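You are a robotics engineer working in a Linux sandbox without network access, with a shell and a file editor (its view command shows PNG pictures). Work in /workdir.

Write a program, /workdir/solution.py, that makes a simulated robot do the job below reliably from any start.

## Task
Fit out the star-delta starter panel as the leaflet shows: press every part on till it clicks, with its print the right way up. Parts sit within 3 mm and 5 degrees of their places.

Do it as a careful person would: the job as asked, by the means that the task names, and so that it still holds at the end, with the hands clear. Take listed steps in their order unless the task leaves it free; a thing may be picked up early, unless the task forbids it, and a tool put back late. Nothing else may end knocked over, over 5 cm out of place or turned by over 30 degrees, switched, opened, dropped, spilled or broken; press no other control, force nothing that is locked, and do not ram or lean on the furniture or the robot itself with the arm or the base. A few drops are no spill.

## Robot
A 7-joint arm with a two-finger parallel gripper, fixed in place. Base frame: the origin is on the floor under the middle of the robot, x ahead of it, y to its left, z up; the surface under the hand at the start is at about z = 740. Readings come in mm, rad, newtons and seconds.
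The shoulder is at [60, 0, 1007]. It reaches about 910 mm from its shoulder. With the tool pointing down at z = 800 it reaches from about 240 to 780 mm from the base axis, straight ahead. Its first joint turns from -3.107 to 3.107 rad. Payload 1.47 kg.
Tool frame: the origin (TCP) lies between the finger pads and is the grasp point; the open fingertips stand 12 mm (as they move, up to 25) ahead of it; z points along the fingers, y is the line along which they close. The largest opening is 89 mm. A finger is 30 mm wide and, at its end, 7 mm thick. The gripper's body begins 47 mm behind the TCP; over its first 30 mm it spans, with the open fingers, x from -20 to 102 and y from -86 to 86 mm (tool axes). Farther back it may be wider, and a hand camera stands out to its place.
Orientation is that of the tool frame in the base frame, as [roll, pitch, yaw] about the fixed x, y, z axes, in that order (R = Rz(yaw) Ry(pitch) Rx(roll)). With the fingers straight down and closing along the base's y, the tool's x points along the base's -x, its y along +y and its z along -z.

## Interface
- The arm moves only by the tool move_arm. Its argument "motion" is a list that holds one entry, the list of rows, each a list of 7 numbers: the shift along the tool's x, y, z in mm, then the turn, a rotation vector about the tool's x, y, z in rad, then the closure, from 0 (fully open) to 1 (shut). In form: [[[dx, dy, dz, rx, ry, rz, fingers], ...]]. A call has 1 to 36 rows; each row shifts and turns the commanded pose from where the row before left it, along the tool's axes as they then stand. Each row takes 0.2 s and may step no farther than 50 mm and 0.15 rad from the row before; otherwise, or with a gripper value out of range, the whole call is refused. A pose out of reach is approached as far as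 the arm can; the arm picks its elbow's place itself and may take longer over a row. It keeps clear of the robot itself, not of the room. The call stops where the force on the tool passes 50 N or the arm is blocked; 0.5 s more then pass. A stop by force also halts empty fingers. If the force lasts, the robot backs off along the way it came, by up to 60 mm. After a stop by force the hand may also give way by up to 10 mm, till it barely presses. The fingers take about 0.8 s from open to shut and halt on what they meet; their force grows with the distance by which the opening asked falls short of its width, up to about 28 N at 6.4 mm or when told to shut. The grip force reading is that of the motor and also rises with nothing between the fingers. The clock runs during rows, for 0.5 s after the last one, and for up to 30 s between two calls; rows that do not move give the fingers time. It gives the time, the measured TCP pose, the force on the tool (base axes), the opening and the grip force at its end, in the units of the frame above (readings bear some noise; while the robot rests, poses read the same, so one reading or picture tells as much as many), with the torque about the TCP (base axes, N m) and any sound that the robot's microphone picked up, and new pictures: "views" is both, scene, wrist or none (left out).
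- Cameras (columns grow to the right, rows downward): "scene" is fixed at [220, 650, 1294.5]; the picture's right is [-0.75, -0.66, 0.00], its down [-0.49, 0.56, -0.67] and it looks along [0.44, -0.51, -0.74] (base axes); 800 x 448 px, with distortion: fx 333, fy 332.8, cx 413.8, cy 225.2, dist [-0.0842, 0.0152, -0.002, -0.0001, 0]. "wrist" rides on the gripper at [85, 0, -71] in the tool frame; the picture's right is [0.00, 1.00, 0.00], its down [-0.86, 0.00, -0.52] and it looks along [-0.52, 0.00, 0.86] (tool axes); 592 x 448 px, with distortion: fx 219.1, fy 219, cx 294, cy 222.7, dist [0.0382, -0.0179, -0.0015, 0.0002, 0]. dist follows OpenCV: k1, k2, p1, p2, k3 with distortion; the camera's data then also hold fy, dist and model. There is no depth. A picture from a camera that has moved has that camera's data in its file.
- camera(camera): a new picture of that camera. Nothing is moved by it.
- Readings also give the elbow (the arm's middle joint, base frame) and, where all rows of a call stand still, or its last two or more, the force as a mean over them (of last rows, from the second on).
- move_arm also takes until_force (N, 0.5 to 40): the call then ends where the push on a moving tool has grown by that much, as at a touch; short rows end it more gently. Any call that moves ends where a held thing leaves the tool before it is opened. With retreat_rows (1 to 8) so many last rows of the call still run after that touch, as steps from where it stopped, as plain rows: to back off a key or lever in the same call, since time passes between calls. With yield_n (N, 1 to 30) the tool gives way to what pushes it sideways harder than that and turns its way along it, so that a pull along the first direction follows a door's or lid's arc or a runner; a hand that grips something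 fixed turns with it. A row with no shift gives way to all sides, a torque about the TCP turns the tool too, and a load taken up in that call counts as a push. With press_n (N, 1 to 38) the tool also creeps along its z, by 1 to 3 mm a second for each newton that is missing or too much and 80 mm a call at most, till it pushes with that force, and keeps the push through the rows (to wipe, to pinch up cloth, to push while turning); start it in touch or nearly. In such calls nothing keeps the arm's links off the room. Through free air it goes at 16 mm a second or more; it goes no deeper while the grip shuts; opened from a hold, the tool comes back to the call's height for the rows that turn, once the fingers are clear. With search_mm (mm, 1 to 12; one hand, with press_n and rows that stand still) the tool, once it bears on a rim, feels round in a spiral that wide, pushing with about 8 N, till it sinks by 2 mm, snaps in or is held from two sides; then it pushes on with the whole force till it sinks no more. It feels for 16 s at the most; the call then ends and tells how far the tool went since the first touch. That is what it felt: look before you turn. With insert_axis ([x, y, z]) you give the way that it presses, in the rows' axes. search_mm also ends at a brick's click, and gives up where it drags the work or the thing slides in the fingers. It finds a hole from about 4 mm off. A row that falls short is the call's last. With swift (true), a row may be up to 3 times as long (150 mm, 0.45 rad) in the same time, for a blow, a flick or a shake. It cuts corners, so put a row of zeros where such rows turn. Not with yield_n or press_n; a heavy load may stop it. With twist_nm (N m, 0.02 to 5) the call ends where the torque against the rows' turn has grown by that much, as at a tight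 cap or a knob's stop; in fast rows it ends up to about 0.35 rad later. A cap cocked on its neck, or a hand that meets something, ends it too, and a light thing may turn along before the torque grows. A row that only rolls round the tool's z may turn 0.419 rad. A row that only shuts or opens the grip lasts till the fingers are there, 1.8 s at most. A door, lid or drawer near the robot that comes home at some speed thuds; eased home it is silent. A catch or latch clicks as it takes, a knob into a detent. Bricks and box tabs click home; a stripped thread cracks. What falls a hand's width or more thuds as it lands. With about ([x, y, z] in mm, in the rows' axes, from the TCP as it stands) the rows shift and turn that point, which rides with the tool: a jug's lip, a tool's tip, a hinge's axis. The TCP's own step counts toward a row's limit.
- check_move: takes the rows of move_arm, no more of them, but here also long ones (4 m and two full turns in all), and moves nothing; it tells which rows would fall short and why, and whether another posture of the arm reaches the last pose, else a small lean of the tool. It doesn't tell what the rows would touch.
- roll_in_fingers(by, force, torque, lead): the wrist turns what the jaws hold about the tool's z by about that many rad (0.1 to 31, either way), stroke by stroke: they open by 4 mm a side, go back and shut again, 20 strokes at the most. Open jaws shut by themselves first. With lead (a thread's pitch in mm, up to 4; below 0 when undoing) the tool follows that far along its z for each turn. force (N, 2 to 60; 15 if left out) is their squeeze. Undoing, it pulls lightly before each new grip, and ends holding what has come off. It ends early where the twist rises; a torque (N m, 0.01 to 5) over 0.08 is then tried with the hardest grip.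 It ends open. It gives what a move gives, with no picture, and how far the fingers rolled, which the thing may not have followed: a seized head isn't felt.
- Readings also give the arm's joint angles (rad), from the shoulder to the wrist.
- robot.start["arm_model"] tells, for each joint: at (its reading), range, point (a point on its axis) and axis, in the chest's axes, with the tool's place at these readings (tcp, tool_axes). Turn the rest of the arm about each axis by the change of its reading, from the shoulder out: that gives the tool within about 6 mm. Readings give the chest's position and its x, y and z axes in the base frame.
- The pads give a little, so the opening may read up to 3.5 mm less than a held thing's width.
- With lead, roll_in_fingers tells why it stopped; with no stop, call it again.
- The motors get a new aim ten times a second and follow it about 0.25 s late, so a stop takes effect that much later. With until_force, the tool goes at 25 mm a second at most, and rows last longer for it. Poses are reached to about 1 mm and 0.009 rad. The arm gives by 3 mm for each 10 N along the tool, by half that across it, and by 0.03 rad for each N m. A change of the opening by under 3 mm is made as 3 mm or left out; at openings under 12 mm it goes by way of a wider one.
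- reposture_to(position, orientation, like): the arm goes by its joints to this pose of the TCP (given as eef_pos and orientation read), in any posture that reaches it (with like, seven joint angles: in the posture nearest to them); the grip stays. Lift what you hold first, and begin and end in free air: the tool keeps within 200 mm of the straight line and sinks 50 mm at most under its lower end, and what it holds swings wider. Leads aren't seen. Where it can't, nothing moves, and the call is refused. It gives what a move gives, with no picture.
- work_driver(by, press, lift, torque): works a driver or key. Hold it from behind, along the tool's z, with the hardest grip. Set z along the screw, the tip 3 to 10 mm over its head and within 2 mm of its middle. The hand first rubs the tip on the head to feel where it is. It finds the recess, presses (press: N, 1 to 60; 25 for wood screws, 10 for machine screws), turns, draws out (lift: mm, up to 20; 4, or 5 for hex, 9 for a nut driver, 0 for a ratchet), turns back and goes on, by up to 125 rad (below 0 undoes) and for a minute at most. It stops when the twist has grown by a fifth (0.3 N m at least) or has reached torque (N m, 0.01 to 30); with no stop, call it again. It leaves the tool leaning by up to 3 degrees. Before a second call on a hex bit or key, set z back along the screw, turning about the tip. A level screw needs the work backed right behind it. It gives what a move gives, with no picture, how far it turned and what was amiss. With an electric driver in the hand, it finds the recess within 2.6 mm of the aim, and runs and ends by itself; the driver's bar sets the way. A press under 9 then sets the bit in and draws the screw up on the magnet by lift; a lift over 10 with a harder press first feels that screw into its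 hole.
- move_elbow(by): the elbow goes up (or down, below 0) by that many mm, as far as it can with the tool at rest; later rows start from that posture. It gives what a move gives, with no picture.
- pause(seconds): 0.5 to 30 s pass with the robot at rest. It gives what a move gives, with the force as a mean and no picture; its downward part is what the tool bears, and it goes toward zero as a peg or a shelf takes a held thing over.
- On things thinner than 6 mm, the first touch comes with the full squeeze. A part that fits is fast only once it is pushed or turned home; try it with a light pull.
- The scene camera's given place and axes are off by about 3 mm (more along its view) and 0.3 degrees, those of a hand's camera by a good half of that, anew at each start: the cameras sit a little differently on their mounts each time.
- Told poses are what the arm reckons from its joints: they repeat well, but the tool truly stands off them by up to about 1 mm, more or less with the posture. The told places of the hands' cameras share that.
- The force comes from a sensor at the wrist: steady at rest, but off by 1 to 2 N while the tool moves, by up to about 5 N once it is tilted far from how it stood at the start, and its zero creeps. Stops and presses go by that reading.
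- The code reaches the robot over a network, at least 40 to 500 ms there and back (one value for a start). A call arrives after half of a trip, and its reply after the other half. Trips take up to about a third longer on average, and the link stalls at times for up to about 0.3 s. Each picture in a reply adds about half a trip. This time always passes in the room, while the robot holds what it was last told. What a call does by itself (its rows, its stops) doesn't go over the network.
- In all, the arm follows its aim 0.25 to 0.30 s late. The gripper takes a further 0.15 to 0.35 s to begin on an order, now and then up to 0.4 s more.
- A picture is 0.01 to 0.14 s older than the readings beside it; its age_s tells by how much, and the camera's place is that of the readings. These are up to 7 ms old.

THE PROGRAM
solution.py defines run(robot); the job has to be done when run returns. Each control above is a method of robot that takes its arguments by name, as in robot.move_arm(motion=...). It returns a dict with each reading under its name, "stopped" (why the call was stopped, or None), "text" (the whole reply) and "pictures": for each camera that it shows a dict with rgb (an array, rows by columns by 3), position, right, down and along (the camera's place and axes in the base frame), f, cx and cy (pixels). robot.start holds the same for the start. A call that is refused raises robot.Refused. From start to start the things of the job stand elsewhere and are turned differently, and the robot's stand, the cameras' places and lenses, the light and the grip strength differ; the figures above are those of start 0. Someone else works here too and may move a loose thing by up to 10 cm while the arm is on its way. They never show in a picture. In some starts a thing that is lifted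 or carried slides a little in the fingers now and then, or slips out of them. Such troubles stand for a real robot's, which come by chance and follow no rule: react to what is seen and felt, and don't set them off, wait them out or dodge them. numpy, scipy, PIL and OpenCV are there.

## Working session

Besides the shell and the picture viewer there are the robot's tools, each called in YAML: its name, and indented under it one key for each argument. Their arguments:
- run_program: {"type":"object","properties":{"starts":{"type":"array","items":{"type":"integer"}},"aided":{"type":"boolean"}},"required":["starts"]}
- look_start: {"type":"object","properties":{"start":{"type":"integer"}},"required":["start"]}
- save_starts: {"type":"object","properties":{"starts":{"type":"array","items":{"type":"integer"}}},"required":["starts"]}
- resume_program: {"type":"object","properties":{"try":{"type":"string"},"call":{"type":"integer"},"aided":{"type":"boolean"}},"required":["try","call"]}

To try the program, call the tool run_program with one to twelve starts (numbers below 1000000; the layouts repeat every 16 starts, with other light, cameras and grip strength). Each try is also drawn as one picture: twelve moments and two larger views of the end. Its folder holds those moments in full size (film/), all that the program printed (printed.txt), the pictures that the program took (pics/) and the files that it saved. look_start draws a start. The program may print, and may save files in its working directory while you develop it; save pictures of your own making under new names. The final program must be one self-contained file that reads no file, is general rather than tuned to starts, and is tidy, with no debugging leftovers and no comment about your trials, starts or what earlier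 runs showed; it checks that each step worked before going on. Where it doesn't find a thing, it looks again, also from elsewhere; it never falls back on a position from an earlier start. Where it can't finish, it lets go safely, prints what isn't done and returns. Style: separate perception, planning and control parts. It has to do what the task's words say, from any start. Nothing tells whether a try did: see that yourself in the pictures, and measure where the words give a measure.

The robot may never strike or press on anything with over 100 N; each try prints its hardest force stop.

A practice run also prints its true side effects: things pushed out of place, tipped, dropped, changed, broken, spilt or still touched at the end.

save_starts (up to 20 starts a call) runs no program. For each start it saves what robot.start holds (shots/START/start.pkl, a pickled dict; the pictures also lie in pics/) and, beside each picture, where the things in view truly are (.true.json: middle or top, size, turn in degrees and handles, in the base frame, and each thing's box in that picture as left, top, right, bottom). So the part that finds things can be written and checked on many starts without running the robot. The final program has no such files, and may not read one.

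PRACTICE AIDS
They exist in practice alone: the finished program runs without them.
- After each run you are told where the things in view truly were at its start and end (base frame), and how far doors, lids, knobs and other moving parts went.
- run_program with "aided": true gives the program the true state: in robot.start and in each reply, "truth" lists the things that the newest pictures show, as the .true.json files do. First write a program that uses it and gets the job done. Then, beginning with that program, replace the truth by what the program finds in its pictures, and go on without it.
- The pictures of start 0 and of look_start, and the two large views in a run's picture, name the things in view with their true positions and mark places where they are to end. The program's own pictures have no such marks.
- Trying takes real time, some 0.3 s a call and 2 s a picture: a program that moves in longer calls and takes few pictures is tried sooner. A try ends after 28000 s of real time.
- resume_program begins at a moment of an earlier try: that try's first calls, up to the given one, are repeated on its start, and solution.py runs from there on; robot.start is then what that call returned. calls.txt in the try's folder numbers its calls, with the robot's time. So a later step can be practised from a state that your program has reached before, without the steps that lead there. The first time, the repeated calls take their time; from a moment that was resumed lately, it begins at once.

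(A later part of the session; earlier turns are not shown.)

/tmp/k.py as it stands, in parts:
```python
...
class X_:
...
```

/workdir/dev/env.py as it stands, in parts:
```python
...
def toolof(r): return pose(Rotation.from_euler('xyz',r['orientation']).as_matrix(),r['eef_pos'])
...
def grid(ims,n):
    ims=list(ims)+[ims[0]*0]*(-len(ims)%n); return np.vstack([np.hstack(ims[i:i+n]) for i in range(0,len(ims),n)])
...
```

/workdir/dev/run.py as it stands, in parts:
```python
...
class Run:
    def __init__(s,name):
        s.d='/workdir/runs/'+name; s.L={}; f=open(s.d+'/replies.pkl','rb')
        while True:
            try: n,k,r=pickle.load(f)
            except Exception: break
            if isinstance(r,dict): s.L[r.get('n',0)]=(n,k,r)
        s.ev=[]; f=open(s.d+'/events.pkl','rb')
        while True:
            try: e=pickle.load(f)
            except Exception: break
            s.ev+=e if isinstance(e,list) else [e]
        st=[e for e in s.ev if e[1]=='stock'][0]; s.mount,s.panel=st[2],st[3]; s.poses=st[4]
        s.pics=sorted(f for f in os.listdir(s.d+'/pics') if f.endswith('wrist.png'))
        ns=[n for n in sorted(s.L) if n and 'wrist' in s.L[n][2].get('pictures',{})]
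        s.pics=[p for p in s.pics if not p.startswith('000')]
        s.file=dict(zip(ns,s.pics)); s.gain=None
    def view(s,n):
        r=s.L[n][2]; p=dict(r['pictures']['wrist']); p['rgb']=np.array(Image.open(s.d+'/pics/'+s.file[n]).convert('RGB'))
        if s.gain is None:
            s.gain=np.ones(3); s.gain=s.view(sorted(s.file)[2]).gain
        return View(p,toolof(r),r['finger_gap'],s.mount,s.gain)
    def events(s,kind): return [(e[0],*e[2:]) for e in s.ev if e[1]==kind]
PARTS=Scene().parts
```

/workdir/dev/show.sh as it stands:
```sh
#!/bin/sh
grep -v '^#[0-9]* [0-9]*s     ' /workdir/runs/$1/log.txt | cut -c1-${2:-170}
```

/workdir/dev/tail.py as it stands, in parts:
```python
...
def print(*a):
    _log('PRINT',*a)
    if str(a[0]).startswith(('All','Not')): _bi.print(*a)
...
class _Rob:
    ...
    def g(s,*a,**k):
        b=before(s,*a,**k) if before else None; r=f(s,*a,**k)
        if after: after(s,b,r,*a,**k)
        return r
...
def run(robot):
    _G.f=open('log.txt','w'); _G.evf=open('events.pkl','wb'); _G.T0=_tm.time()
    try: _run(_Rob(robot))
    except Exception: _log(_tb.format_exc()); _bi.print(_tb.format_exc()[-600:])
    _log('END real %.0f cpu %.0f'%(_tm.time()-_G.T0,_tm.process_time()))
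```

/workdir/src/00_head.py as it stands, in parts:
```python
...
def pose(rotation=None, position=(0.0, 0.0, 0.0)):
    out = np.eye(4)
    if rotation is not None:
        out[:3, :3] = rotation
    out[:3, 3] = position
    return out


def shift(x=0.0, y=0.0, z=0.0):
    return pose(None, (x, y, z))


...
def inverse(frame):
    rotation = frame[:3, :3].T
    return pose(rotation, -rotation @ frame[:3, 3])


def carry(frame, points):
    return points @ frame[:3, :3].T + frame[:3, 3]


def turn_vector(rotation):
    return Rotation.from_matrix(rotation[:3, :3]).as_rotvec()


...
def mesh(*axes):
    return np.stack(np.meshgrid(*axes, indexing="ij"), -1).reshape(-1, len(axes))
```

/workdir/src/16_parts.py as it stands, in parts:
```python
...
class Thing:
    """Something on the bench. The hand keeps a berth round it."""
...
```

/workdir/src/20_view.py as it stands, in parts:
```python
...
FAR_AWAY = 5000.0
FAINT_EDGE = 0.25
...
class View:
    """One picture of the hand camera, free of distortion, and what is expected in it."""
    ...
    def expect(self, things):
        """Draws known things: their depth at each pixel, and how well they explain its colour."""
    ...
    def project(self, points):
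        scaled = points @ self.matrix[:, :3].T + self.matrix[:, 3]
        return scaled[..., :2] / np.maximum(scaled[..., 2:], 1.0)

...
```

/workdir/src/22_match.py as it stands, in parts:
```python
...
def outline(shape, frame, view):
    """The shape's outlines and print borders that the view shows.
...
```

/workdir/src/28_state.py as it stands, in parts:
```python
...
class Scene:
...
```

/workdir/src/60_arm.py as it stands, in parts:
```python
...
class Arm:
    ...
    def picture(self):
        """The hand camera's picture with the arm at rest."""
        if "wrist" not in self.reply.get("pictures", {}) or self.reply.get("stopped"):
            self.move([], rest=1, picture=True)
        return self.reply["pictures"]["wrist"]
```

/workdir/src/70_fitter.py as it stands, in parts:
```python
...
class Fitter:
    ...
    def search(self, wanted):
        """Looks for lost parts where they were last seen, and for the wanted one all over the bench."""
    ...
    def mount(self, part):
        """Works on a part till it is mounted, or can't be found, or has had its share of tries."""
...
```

View /workdir/v/a.png

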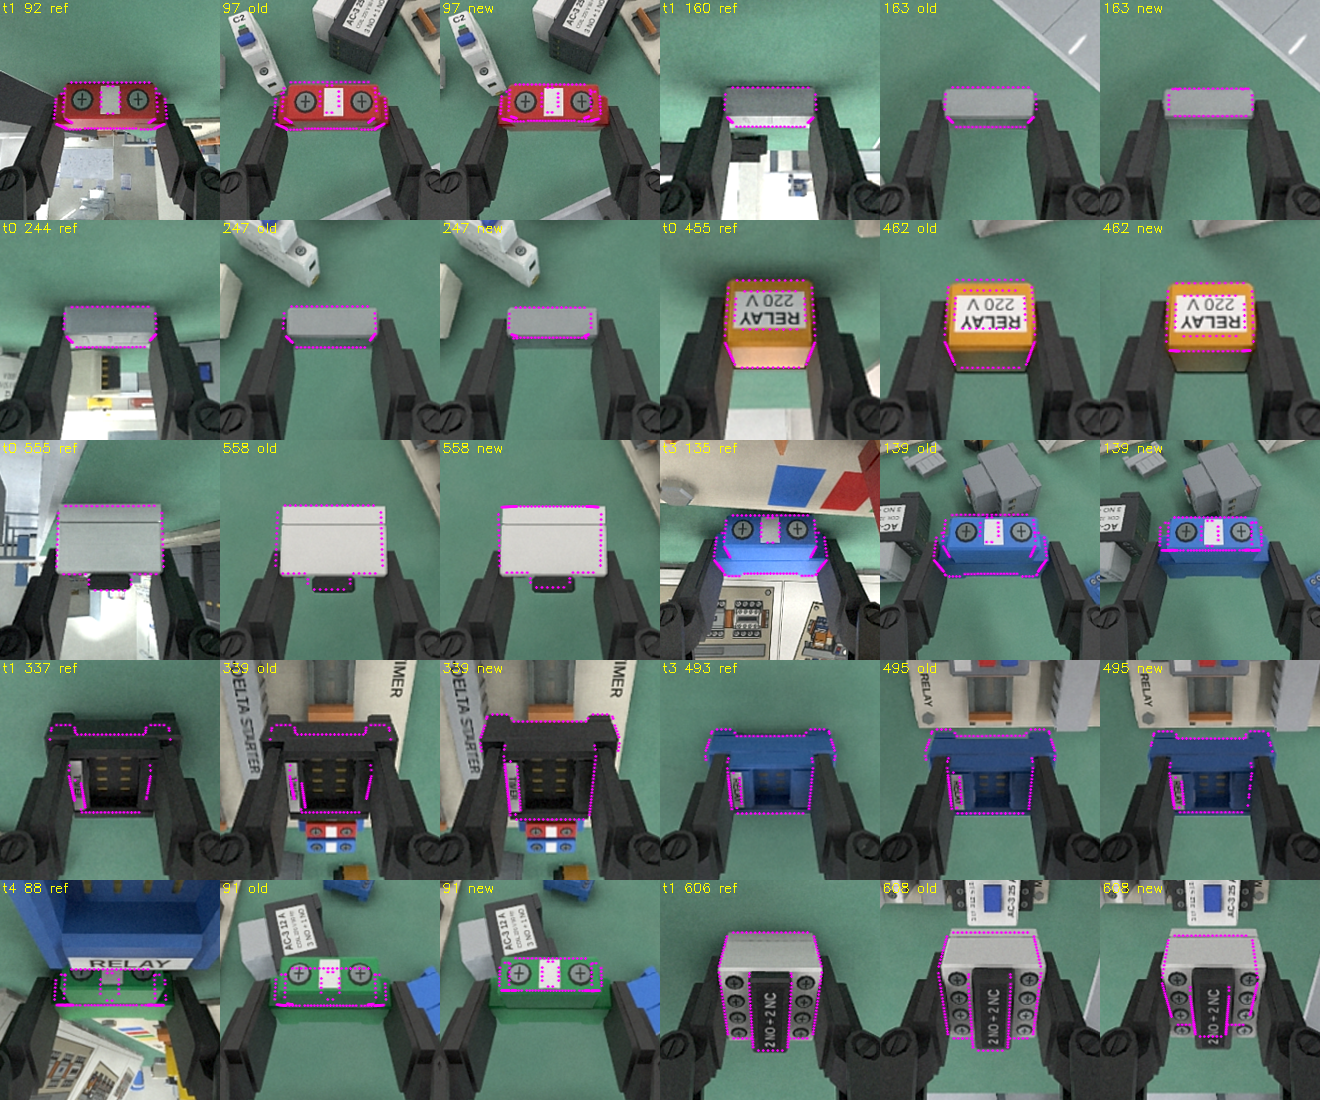

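```bash
cd /workdir && for s in 0 1 2 3 4 5; do dev/show.sh 011_start$s 200 | grep GRIP | sed "s/^/$s /" ; done > /tmp/g.txt; wc -l /tmp/g.txt; python - <<'EOF'
import re,numpy as np
rows=[]
for l in open('/tmp/g.txt'):
    m=re.search(r'q([\d.]+) d([\d.]+)',l); e=[float(x) for x in re.search(r'\[(.*)\]',l).group(1).split()]
    if not m or float(m[1])<.66 or float(m[2])>2.5 or 'BAD' in l: print(l.strip())
    else: rows.append(e+[float(m[2])])
rows=np.array(rows); print(len(rows),rows.mean(0).round(2),rows.std(0).round(2),np.abs(rows).max(0))
EOF
dev/show.sh 011_start1 | sed -n '/#32[0-9] /,/#360 /p' | head -40
```

```text
193 /tmp/g.txt
0 #195 480s GRIP left end stop q0.56 d0.6 err [ 0.6 -0.2 -0.2]
0 #512 1229s GRIP plug-in timer q0.65 d2.6 err [ 1.4 -0.5  0.1]
0 #555 1344s GRIP auxiliary block q0.77 d3.7 err [ 1.  -1.1  0.2]
1 #449 1035s GRIP star contactor q0.76 d2.8 err [ 0.5 -0.7 -0.3]
2 #115 311s GRIP red terminal block q0.74 d3.4 err [-1.   0.9 -0.1]
3 #327 774s GRIP timer base q0.63 d1.2 err [-0.4  0.4 -0.1]
3 #420 986s GRIP star contactor q0.83 d2.7 err [ 0.  -0.9  0.1]
3 #538 1266s GRIP plug-in relay q0.65 d1.3 err [0.2 0.1 0.1]
3 #551 1303s GRIP plug-in relay q0.65 d0.9 err [0.2 0.5 0.3]
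4 #88 215s GRIP green terminal block q0.64 d2.9 err [-0.1  1.3  0.2]
4 #533 1202s GRIP plug-in relay q0.65 d1.4 err [-0.2  0.5 -0.2]
4 #594 1352s GRIP auxiliary block q0.75 d3.1 err [-0.3  0.5  0.1]
5 #302 705s GRIP timer base q0.65 d0.9 err [ 0.1  0.1 -0. ]
5 #419 973s GRIP overload relay q0.63 d0.4 err [ 0.5 -0.  -0. ]
5 #433 1003s GRIP overload relay q0.53 d3.0 err [ 2.4 -1.7 -0.2]
5 #479 1111s GRIP plug-in relay q0.64 d0.5 err [-1.1 -0.8  0.3]
5 #508 1183s GRIP plug-in relay q0.61 d2.0 err [-1.1  0.5 -0.1]
176 [-0.02 -0.15  0.    1.04] [0.57 0.5  0.14 0.58] [1.9 1.9 0.4 2.4]
#321 743s TAKE timer base up[0. 0. 1.] w 39.7 axis 0 tilt 20 at [632. 460. 754.]
#322 746s REVIEW timer base q0.83 d0.2;
#325 753s GRIP timer base q0.73 d0.4 err [ 0.  -0.3  0.2]
#326 754s SETDOWN timer base
#327 755s INHAND timer base q0.76 [ 0.   0.5 -0. ]
#328 758s INHAND timer base q0.69 [-0.4  0.5  0.1]
#333 767s TAKE timer base MOUNT w 36.0 axis 1 tilt 0 at [566. 239. 754.]
#334 771s REVIEW timer base q0.86 d1.4;
#334 771s INK timer base 0.87 
#337 778s GRIP timer base q0.76 d2.4 err [ 0.8 -0.1 -0.1]
#338 779s INSERT timer base
#339 785s SLID timer base q0.80 [ 23.6  -5.3 -16.8]
#339 785s INK timer base 0.56 
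#339 785s SETDOWN timer base
#339 785s INHAND timer base q0.81 [ 0.2  0.5 -1. ]
#340 789s SLID timer base q0.84 [-1.8  0.8  0.2]
#343 794s PRINT Trying again: something is under the timer base.
#343 794s SETDOWN timer base
#344 795s INHAND timer base q0.83 [ 0.3  0.3 -0.6]
#345 797s INHAND timer base q0.86 [ 1.6 -0.3 -2.4]
#348 802s PRINT Trying again: something is under the timer base.
#348 802s SETDOWN timer base
#349 803s INHAND timer base q0.87 [ 1.8 -0.5 -2.3]
#350 809s SWING 50 [ 0.41 -0.13 -0.54 -0.07  0.32  0.13 -0.18]
#353 813s SLID timer base q0.75 [ 2.  -0.3 -0.6]
#356 818s PRINT Trying again: something is under the timer base.
#356 818s SETDOWN timer base
#357 819s INHAND timer base q0.82 [ 0.8  0.  -1. ]
#358 826s SLID timer base q0.76 [-5.6  4.5  4.6]
#358 826s SETDOWN timer base
#358 826s INHAND timer base q0.80 [ 0.4  0.3 -0.9]
#359 832s SWING 0 [-0.65  0.02  0.65 -0.    0.09  0.01 -0.07]
#361 835s INHAND timer base q0.73 [ 0.6 -1.   1.1]
#366 844s TAKE timer base MOUNT w 36.0 axis 1 tilt 0 at [328. 279. 754.]
#367 845s REVIEW timer base q0.87 d10.9;
#367 845s INK timer base 0.85 
#370 852s GRIP timer base q0.77 d1.1 err [ 0.5  0.5 -0.2]
#371 853s INSERT timer base
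#372 856s INHAND timer base q0.80 [-0.9  0.8 -0.4]
#372 856s INK timer base 0.87 
```

```bash
cd /workdir && cat > dev/j2.py <<'EOF'
exec(open('/workdir/dev/run.py').read())
for s in (0,1,3,4,5):
    R=Run(f'011_start{s}'); seen=R.events('seen'); out=[]
    for n,ok,tool,got in R.events('pressed'):
        e=[e for e in seen if e[0]<n][-1]; off=tool[:3,:3].T@(got-tool)[:3,3]; G=e[3]; P=inverse(G)
        h=[h for h in R.events('host') if h[0]<n][-1]; S=Scene(); S.panel.pose=R.panel; hp=tool[:3,:3].T@(h[2]-S.parts[h[1]].host.pose@S.parts[h[1]].seat)[:3,3] if h[1]<14 else np.zeros(3)
        out.append((off[1],P[1,3],hp[1],np.sign(tool[:3,0]@R.panel[:3,0])))
    out=np.array(out); print(s,'mount',R.mount[:3,3]); print(out.T.round(1))
EOF
python dev/j2.py
```

```text
0 mount [1.37 0.71 3.35]
[[-0.7 -0.4 -0.4 -0.4 -0.3  0.1 -0.  -0.5 -0.5  0.3  0.   0.3 -0.4  0.1 -1.  -1.2  0.   0.6]
 [ 0.4  0.4  0.3 -0.1  0.2 -0.2  0.1  0.4  0.6  0.6  0.   0.5  0.5  0.1  0.2  0.3  0.3  0.6]
 [ 0.6  0.5  0.5  0.2  0.7  0.1  0.9  0.7  0.7  0.7 -0.2  0.   0.5 -0.   0.   0.   0.   0. ]
 [ 1.   1.   1.  -1.   1.  -1.   1.   1.   1.   1.  -1.   1.   1.  -1.  -1.  -1.   1.   1. ]]
1 mount [ 0.79 -1.06 -2.21]
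[[ 0.4  0.4  0.7  0.6 -0.9  0.5 -0.7  0.7  0.6 -1.1  1.1  0.9  0.6  0.3  0.8  0.4  0.5]
 [-0.4 -0.5 -0.7 -0.1  0.2  0.   1.2 -0.4 -0.3 -0.2  0.1 -0.1 -0.4 -0.3  0.2  0.5  1.1]
 [ 0.1  0.2  0.1  0.2  0.1  0.5  0.3  0.   0.2  0.2 -0.1  0.1  0.1  0.2  0.   0.   0. ]
 [-1.  -1.  -1.  -1.   1.  -1.   1.  -1.  -1.   1.  -1.  -1.  -1.  -1.  -1.  -1.   1. ]]
3 mount [ 0.84  0.72 -2.79]
[[ 0.3  0.2  0.3 -0.8 -1.3  0.4 -0.1 -1.1 -0.5  0.2  0.4  0.3  0.6 -0.7  1.2  0.9  0.7]
 [-0.2 -0.  -0.2  1.   0.2 -0.1  0.   0.6  1.2 -0.5 -0.3 -0.1 -0.2  0.8  0.3 -0.2 -0.1]
 [ 0.3  0.4  0.4  0.5  0.5  0.3  0.4  0.4  0.5 -0.1  0.4 -0.   0.2  0.3  0.   0.   0. ]
 [ 1.   1.   1.  -1.  -1.   1.   1.  -1.  -1.   1.   1.   1.   1.  -1.   1.   1.   1. ]]
4 mount [0.64 0.23 1.08]
[[-1.1  0.5  1.1 -1.4 -1.1  1.   1.1  1.2  0.  -0.7  1.1  1.4 -1.   0.7  0.7 -1.3 -0.2]
 [-0.  -0.8 -0.7  0.1  0.1 -0.1 -0.7 -0.6 -0.6 -0.   0.2 -0.9  0.6 -0.4 -0.1 -0.6 -0.7]
 [ 0.2 -0.  -0.1  0.   0.1 -0.  -0.2 -0.1  0.2 -0.   0.  -0.2  0.   0.1  0.   0.   0. ]
 [ 1.  -1.  -1.   1.   1.  -1.  -1.  -1.  -1.   1.  -1.  -1.   1.  -1.  -1.  -1.  -1. ]]
5 mount [ 1.62 -0.09 -0.18]
[[-0.7  0.5  0.8 -0.8 -0.7 -0.1  0.  -0.9  0.7 -0.1 -0.1 -0.6 -0.3  0.  -3.1 -2.7  1.7  1.9]
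 [ 0.1 -0.4  0.   0.6  0.   0.4 -0.1  0.3 -0.5 -0.1 -0.1  0.7  0.5  0.   0.1  0.2 -0.2  0.1]
 [-0.   0.3  0.2  0.1  0.  -0.2  0.3  0.3  0.2  0.2 -0.2  0.  -0.2  0.5  0.   0.   0.   0. ]
 [-1.   1.   1.  -1.  -1.  -1.   1.  -1.   1.   1.  -1.  -1.  -1.   1.  -1.  -1.   1.   1. ]]
```

```bash
cd /workdir && cat > dev/j3.py <<'EOF'
exec(open('/workdir/dev/run.py').read())
for s in (1,4):
    R=Run(f'011_start{s}'); rows=[]
    for n in sorted(R.file):
        r=R.L[n][2]; p=r['pictures']['wrist']; C=pose(np.array([p['right'],p['down'],p['along']]).T,p['position']); T=toolof(r); D=inverse(T)@C
        rows.append(np.r_[D[:3,3],np.degrees(turn_vector(D)),p.get('age_s',0)])
    rows=np.array(rows); print(rows.mean(0),rows.std(0)); print(p['right'],p['position'])
    print(rows[40:50])
EOF
python dev/j3.py
```

```text
[ 84.87  -0.06 -69.99 -24.41 -24.41  87.6    0.04] [0.87 0.81 0.42 0.06 0.06 0.04 0.01]
[ 1. -0.  0.] [ 493.2  133.2 1039.5]
[[ 84.55  -0.94 -69.83 -24.47 -24.46  87.61   0.05]
 [ 84.77  -1.09 -69.42 -24.45 -24.37  87.6    0.03]
 [ 84.71  -0.95 -69.21 -24.47 -24.46  87.58   0.02]
 [ 84.67  -0.99 -69.57 -24.48 -24.47  87.59   0.03]
 [ 83.85   0.9  -70.57 -24.43 -24.34  87.55   0.04]
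 [ 83.95   0.86 -70.47 -24.47 -24.33  87.55   0.03]
 [ 83.95   0.9  -70.65 -24.47 -24.27  87.65   0.02]
 [ 85.42  -0.97 -69.63 -24.34 -24.51  87.61   0.05]
 [ 85.66  -1.25 -69.83 -24.43 -24.47  87.59   0.03]
 [ 84.42  -0.96 -70.04 -24.44 -24.36  87.61   0.05]]
[ 84.92  -0.25 -70.04 -24.42 -24.4   87.57   0.03] [0.83 0.91 0.44 0.06 0.06 0.04 0.01]
[ 1. -0. -0.] [ 442.5 -114.9 1039.8]
[[ 85.56  -1.26 -69.78 -24.52 -24.48  87.59   0.04]
 [ 85.39   1.23 -70.25 -24.37 -24.32  87.52   0.05]
 [ 85.55   1.19 -69.85 -24.39 -24.38  87.6    0.03]
 [ 85.57   1.37 -69.97 -24.34 -24.37  87.6    0.04]
 [ 83.74  -0.33 -71.31 -24.34 -24.38  87.5    0.02]
 [ 83.69  -0.62 -69.65 -24.48 -24.32  87.55   0.04]
 [ 83.96  -0.31 -69.97 -24.5  -24.36  87.59   0.04]
 [ 83.95  -0.42 -69.68 -24.36 -24.38  87.58   0.03]
 [ 85.55  -1.19 -69.87 -24.47 -24.45  87.55   0.02]
 [ 85.57  -1.29 -69.97 -24.45 -24.41  87.62   0.04]]
```

```bash
cd /workdir && cat > dev/j3.py <<'EOF'
exec(open('/workdir/dev/run.py').read())
for s in (0,1,3,4,5):
    R=Run(f'011_start{s}'); A=[];b=[];Q=[]
    for n in sorted(R.file):
        r=R.L[n][2]; p=r['pictures']['wrist']; T=toolof(r)
        A.append(np.c_[T[:3,:3],np.eye(3)]); b.append(np.array(p['position'])-T[:3,3]); Q.append(np.r_[T[:3,3],r['time_s']])
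    A=np.array(A);b=np.array(b); x=np.linalg.lstsq(A.reshape(-1,6),b.ravel(),rcond=None)[0]; res=b-A@x
    print(s,x,'res',res.std(0),np.abs(res).max(0)); print(res[20:120:12].T)
EOF
python dev/j3.py
```

```text
0 [ 85.06   0.01 -70.66  -0.59  -0.67  -0.63] res [0.16 0.16 0.14] [0.5  0.47 0.37]
[[-0.12 -0.04 -0.21  0.07 -0.04  0.34  0.03  0.34  0.  ]
 [ 0.04  0.14  0.04  0.14  0.08 -0.24  0.03  0.24  0.04]
 [ 0.07 -0.14  0.15 -0.14 -0.16  0.27  0.1  -0.04 -0.03]]
1 [ 85.05  -0.   -70.65  -0.9   -0.71  -0.81] res [0.16 0.17 0.17] [0.4  0.58 0.49]
[[-0.14  0.17 -0.1   0.08 -0.34 -0.08 -0.23 -0.03 -0.14]
 [-0.01  0.08  0.14 -0.08 -0.13  0.03  0.09  0.31 -0.1 ]
 [-0.01  0.07 -0.16  0.04 -0.39 -0.11  0.26  0.    0.23]]
3 [ 85.08  -0.01 -70.65   0.84  -0.73  -0.78] res [0.18 0.15 0.17] [0.53 0.39 0.67]
[[ 0.04 -0.18 -0.02 -0.05 -0.    0.3   0.48 -0.08 -0.16]
 [ 0.05  0.05  0.02  0.02 -0.    0.01 -0.19 -0.11  0.09]
 [ 0.1   0.03  0.01  0.    0.3  -0.11 -0.07  0.    0.1 ]]
4 [ 85.06  -0.01 -70.65  -1.13   0.34  -0.82] res [0.16 0.16 0.15] [0.52 0.54 0.42]
[[-0.2   0.04 -0.09 -0.21 -0.07 -0.08 -0.04 -0.18 -0.  ]
 [ 0.25 -0.24 -0.01 -0.17 -0.09  0.22 -0.01  0.06  0.08]
 [-0.07 -0.01  0.    0.   -0.03  0.14 -0.17 -0.14 -0.42]]
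5 [ 85.05   0.01 -70.65   1.09   0.18  -0.78] res [0.17 0.16 0.17] [0.54 0.51 0.57]
[[-0.04 -0.11 -0.38 -0.08 -0.04  0.06  0.08  0.03 -0.27]
 [-0.15 -0.11  0.13  0.09 -0.04  0.1   0.11  0.22  0.19]
 [-0.34  0.13  0.12  0.36  0.07  0.06 -0.07 -0.17  0.22]]
```

```bash
cd /workdir
python - <<'EOF'
r=open('/workdir/dev/run.py').read()
r=r.replace("s.file=dict(zip(ns,s.pics)); s.gain=None","""s.file=dict(zip(ns,s.pics)); s.gain=None
        A=np.concatenate([np.c_[toolof(s.L[n][2])[:3,:3],np.eye(3)] for n in ns]); b=np.concatenate([np.array(s.L[n][2]['pictures']['wrist']['position'])-s.L[n][2]['eef_pos'] for n in ns])
        s.offset=np.linalg.lstsq(A,b,rcond=None)[0][3:]""")
r=r.replace("return View(p,toolof(r),","return View(p,shift(*s.offset)@toolof(r),")
open('/workdir/dev/run.py','w').write(r)
EOF
cat > dev/lm.py <<'EOF'
def ridges(view):
    image=cv2.GaussianBlur(np.sqrt(view.rgb*np.float32(view.gain)),(0,0),.8)
    a,d=(cv2.Sobel(image,cv2.CV_32F,*o,scale=1/8) for o in((1,0),(0,1)))
    f,m,s=((u*w).sum(2) for u,w in((a,a),(a,d),(d,d)))
    top=cv2.dilate(f+s,np.ones((3,3),np.uint8)); top=cv2.dilate(f+s,np.ones((5,5),np.uint8))*.5+top*.5
    return np.dstack([f-s,2*m])/(top+FAINT_EDGE**2)[...,None]
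class Marks:
    def __init__(s,view,shape,frame,others):
        view.expect([Thing('',shape,frame)]); own=np.where(view.plain&(view.depth<view.hand_depth),view.depth,FAR_AWAY).astype(np.float32)
        depth=np.where(own<FAR_AWAY,own,cv2.erode(own,np.ones((5,5),np.uint8))); view.expect(others)
        r=ridges(view); rows,cols=np.nonzero((depth<FAR_AWAY)&(depth<view.depth+0.)&(np.linalg.norm(r,axis=2)>.55))
        k=max(1,len(rows)//500); rows,cols=rows[::k],cols[::k]
        rays=np.c_[cols,rows,np.ones(len(rows))]@np.linalg.inv(view.lens).T
        s.points=rays*depth[rows,cols,None]; s.r=r[rows,cols]; s.cam=inverse(view.tool)@view.frame; s.pivot=carry(inverse(view.tool)@frame,shape.middle); s.px=np.c_[cols,rows]
        s.tp=carry(s.cam,s.points); s.pivot=s.tp.mean(0) if len(s.tp) else s.pivot
    def score(s,view,field,moves):
        out=[]
        for k in range(0,len(moves),4000):
            m=np.float32(moves[k:k+4000]); c,n=np.cos(m[:,2:3]),np.sin(m[:,2:3]); x,y,z=np.float32(s.tp-s.pivot).T
            P=np.float32(view.lens@inverse(s.cam)[:3]@shift(*s.pivot)); X_=c*x+n*z+m[:,:1]; Z_=c*z-n*x+m[:,1:2]
            u,v,w=(P[i,0]*X_+P[i,2]*Z_+(P[i,1]*y+P[i,3]) for i in range(3))
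            g=cv2.remap(field,u/w,v/w,cv2.INTER_LINEAR); out.append((g*s.r).sum((1,2))/(s.r**2).sum())
        return np.concatenate(out)
    def track(s,view):
        f=ridges(view); z=s.score(view,f,np.zeros((1,3)))[0]
        moves=mesh(np.arange(-14,14.1,.8),np.arange(-10,18.1,.8),np.arange(-.4,.41,.05)); sc=s.score(view,f,moves); m=moves[sc.argmax()]
        for st in (.5,.25,.12):
            moves=m+mesh(*[np.arange(-3,4)]*3)*st*np.array([1,1,.04]); sc=s.score(view,f,moves); m=moves[sc.argmax()]
        return z,sc.max(),m
EOF
cat > dev/j4.py <<'EOF'
exec(open('/workdir/dev/run.py').read()); exec(open('/workdir/dev/lm.py').read())
out=[]
for name in sys.argv[1:]:
    R=Run(name); S=Scene(); M=None; last=None
    for e in R.ev:
        n=e[0]
        if e[1] in('review',): st=e[2]
        if e[1]=='refit': rf=e
        if e[1]=='grip':
            i=rf[2]; p=S.parts[i]; v=R.view(n); F=rf[4][0] if rf[4] is not None and rf[5] else rf[3]
            M=Marks(v,p.shape,F,[Thing('',q.shape,T) for q,(T,_) in zip(S.parts,st) if q is not p and T is not None]); last=n; g=n
        if e[1]=='seen' and n!=last:
            last=n; z,b,m=M.track(R.view(n)); out.append((name,g,n,p.name,len(M.r),z,b,*m))
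            if z<.5 or b>z+.1: print(name[-2:],g,n,p.name[:12],len(M.r),'still %.2f best %.2f'%(z,b),(m*(1,1,57)).round(1),flush=True)
pickle.dump(out,open('/tmp/j4_%s.pkl'%sys.argv[1][-1],'wb'))
a=np.array([o[4:] for o in out]); print(len(a),np.percentile(a[:,1],[5,25,50,75]),np.percentile(a[:,2]-a[:,1],[25,50,75,95]))
EOF
(timeout 560 python dev/j4.py 011_start0 011_start3 > /tmp/a.txt 2>&1 &  timeout 560 python dev/j4.py 011_start1 011_start4 > /tmp/b.txt 2>&1; wait); cat /tmp/a.txt /tmp/b.txt
```

```text
t0 210 213 left end sto 487 still 0.41 best 0.76 [ 0.2  3.5 11.4]
t0 222 228 left end sto 950 still 0.40 best 0.44 [ -2.   -3.3 -21.7]
t0 244 247 right end st 473 still 0.61 best 0.74 [ 1.2  1.2 11.7]
t0 244 250 right end st 473 still 0.53 best 0.70 [ 1.3  1.1 11.7]
t0 259 265 right end st 911 still 0.32 best 0.38 [  6.3   1.8 -11.4]
t3 197 200 left end sto 389 still 0.52 best 0.64 [ 8.4 -7.5 11.4]
t3 239 241 right end st 417 still 0.41 best 0.54 [ 4.  -2.8 10.3]
t3 239 242 right end st 417 still 0.63 best 0.80 [ 1.9  0.8 12.5]
155 [0.54 0.77 0.84 0.89] [-0.   -0.    0.    0.05]
t1 160 163 left end sto 405 still 0.47 best 0.75 [0.2 3.8 9.7]
t1 160 164 left end sto 405 still 0.59 best 0.74 [ 0.9  2.1 10.8]
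t1 214 216 left end sto 397 still 0.53 best 0.67 [ 3.3 -1.8  8.5]
t1 214 217 left end sto 397 still 0.49 best 0.80 [ 0.6  3.4 10. ]
t1 214 220 left end sto 397 still 0.52 best 0.77 [ 0.4  3.7 10. ]
t1 229 233 left end sto 631 still 0.36 best 0.45 [ 0.8 -0.1  3.4]
t1 259 261 right end st 349 still 0.47 best 0.52 [ 0.2  0.3 10.3]
t1 259 262 right end st 349 still 0.48 best 0.67 [ 6.4 -5.6 11.4]
t1 259 265 right end st 349 still 0.54 best 0.69 [ 1.4  0.5 10.8]
t1 276 280 right end st 753 still 0.41 best 0.51 [ 0.5 -0.   2. ]
t1 370 374 timer base 611 still 0.47 best 0.47 [-0.  0. -0.]
t4 213 217 left end sto 733 still 0.34 best 0.41 [ 2.5 -0.2 10.6]
t4 244 246 right end st 422 still 0.54 best 0.65 [1.  0.9 9.4]
t4 244 247 right end st 422 still 0.40 best 0.80 [ 1.3  2.3 11.1]
t4 244 248 right end st 422 still 0.56 best 0.75 [ 1.5  1.8 11.4]
t4 257 261 right end st 849 still 0.44 best 0.54 [ 0.8 -0.2  3.4]
t4 321 325 timer base 713 still 0.40 best 0.40 [-0.  0. -0.]
172 [0.48 0.72 0.82 0.88] [-0.    0.    0.    0.13]
```

```bash
cd /workdir && cat > dev/j5.py <<'EOF'
exec(open('/workdir/dev/run.py').read()); exec(open('/workdir/dev/lm.py').read())
ims=[]
for a in sys.argv[1:]:
    name,*ns=a.split(':'); R=Run(name); ns=list(map(int,ns)); rf=[e for e in R.events('refit') if e[0]==ns[0]][-1]; p=PARTS[rf[1]]; v0=R.view(ns[0]); F=rf[3][0]; u=v0.project(carry(F,p.shape.middle)); u[1]+=8
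    for n in ns:
        v=R.view(n); N=(330,240); k=3.6; M=np.array([[k,0,N[0]/2-k*u[0]],[0,k,N[1]/2-k*u[1]]]); im=cv2.warpAffine(np.clip(255*(v.rgb*v.gain/255)**.7,0,255).astype(np.uint8)[...,::-1],M,N,flags=cv2.INTER_CUBIC)
        for q in v0.project(outline(p.shape,F,v0)[0][::3])@M[:,:2].T+M[:,2]: cv2.circle(im,(int(q[0]*8),int(q[1]*8)),6,(255,0,255),-1,cv2.LINE_AA,3)
        cv2.putText(im,f'{name[-1]} {n}',(2,12),0,.45,(0,255,255)); ims.append(im)
cv2.imwrite('v/a.png',grid(ims,4))
EOF
python dev/j5.py 011_start4:244:246:247:248 011_start1:214:216:217:220 011_start0:222:226:228:228
```

```text
(no output)
```

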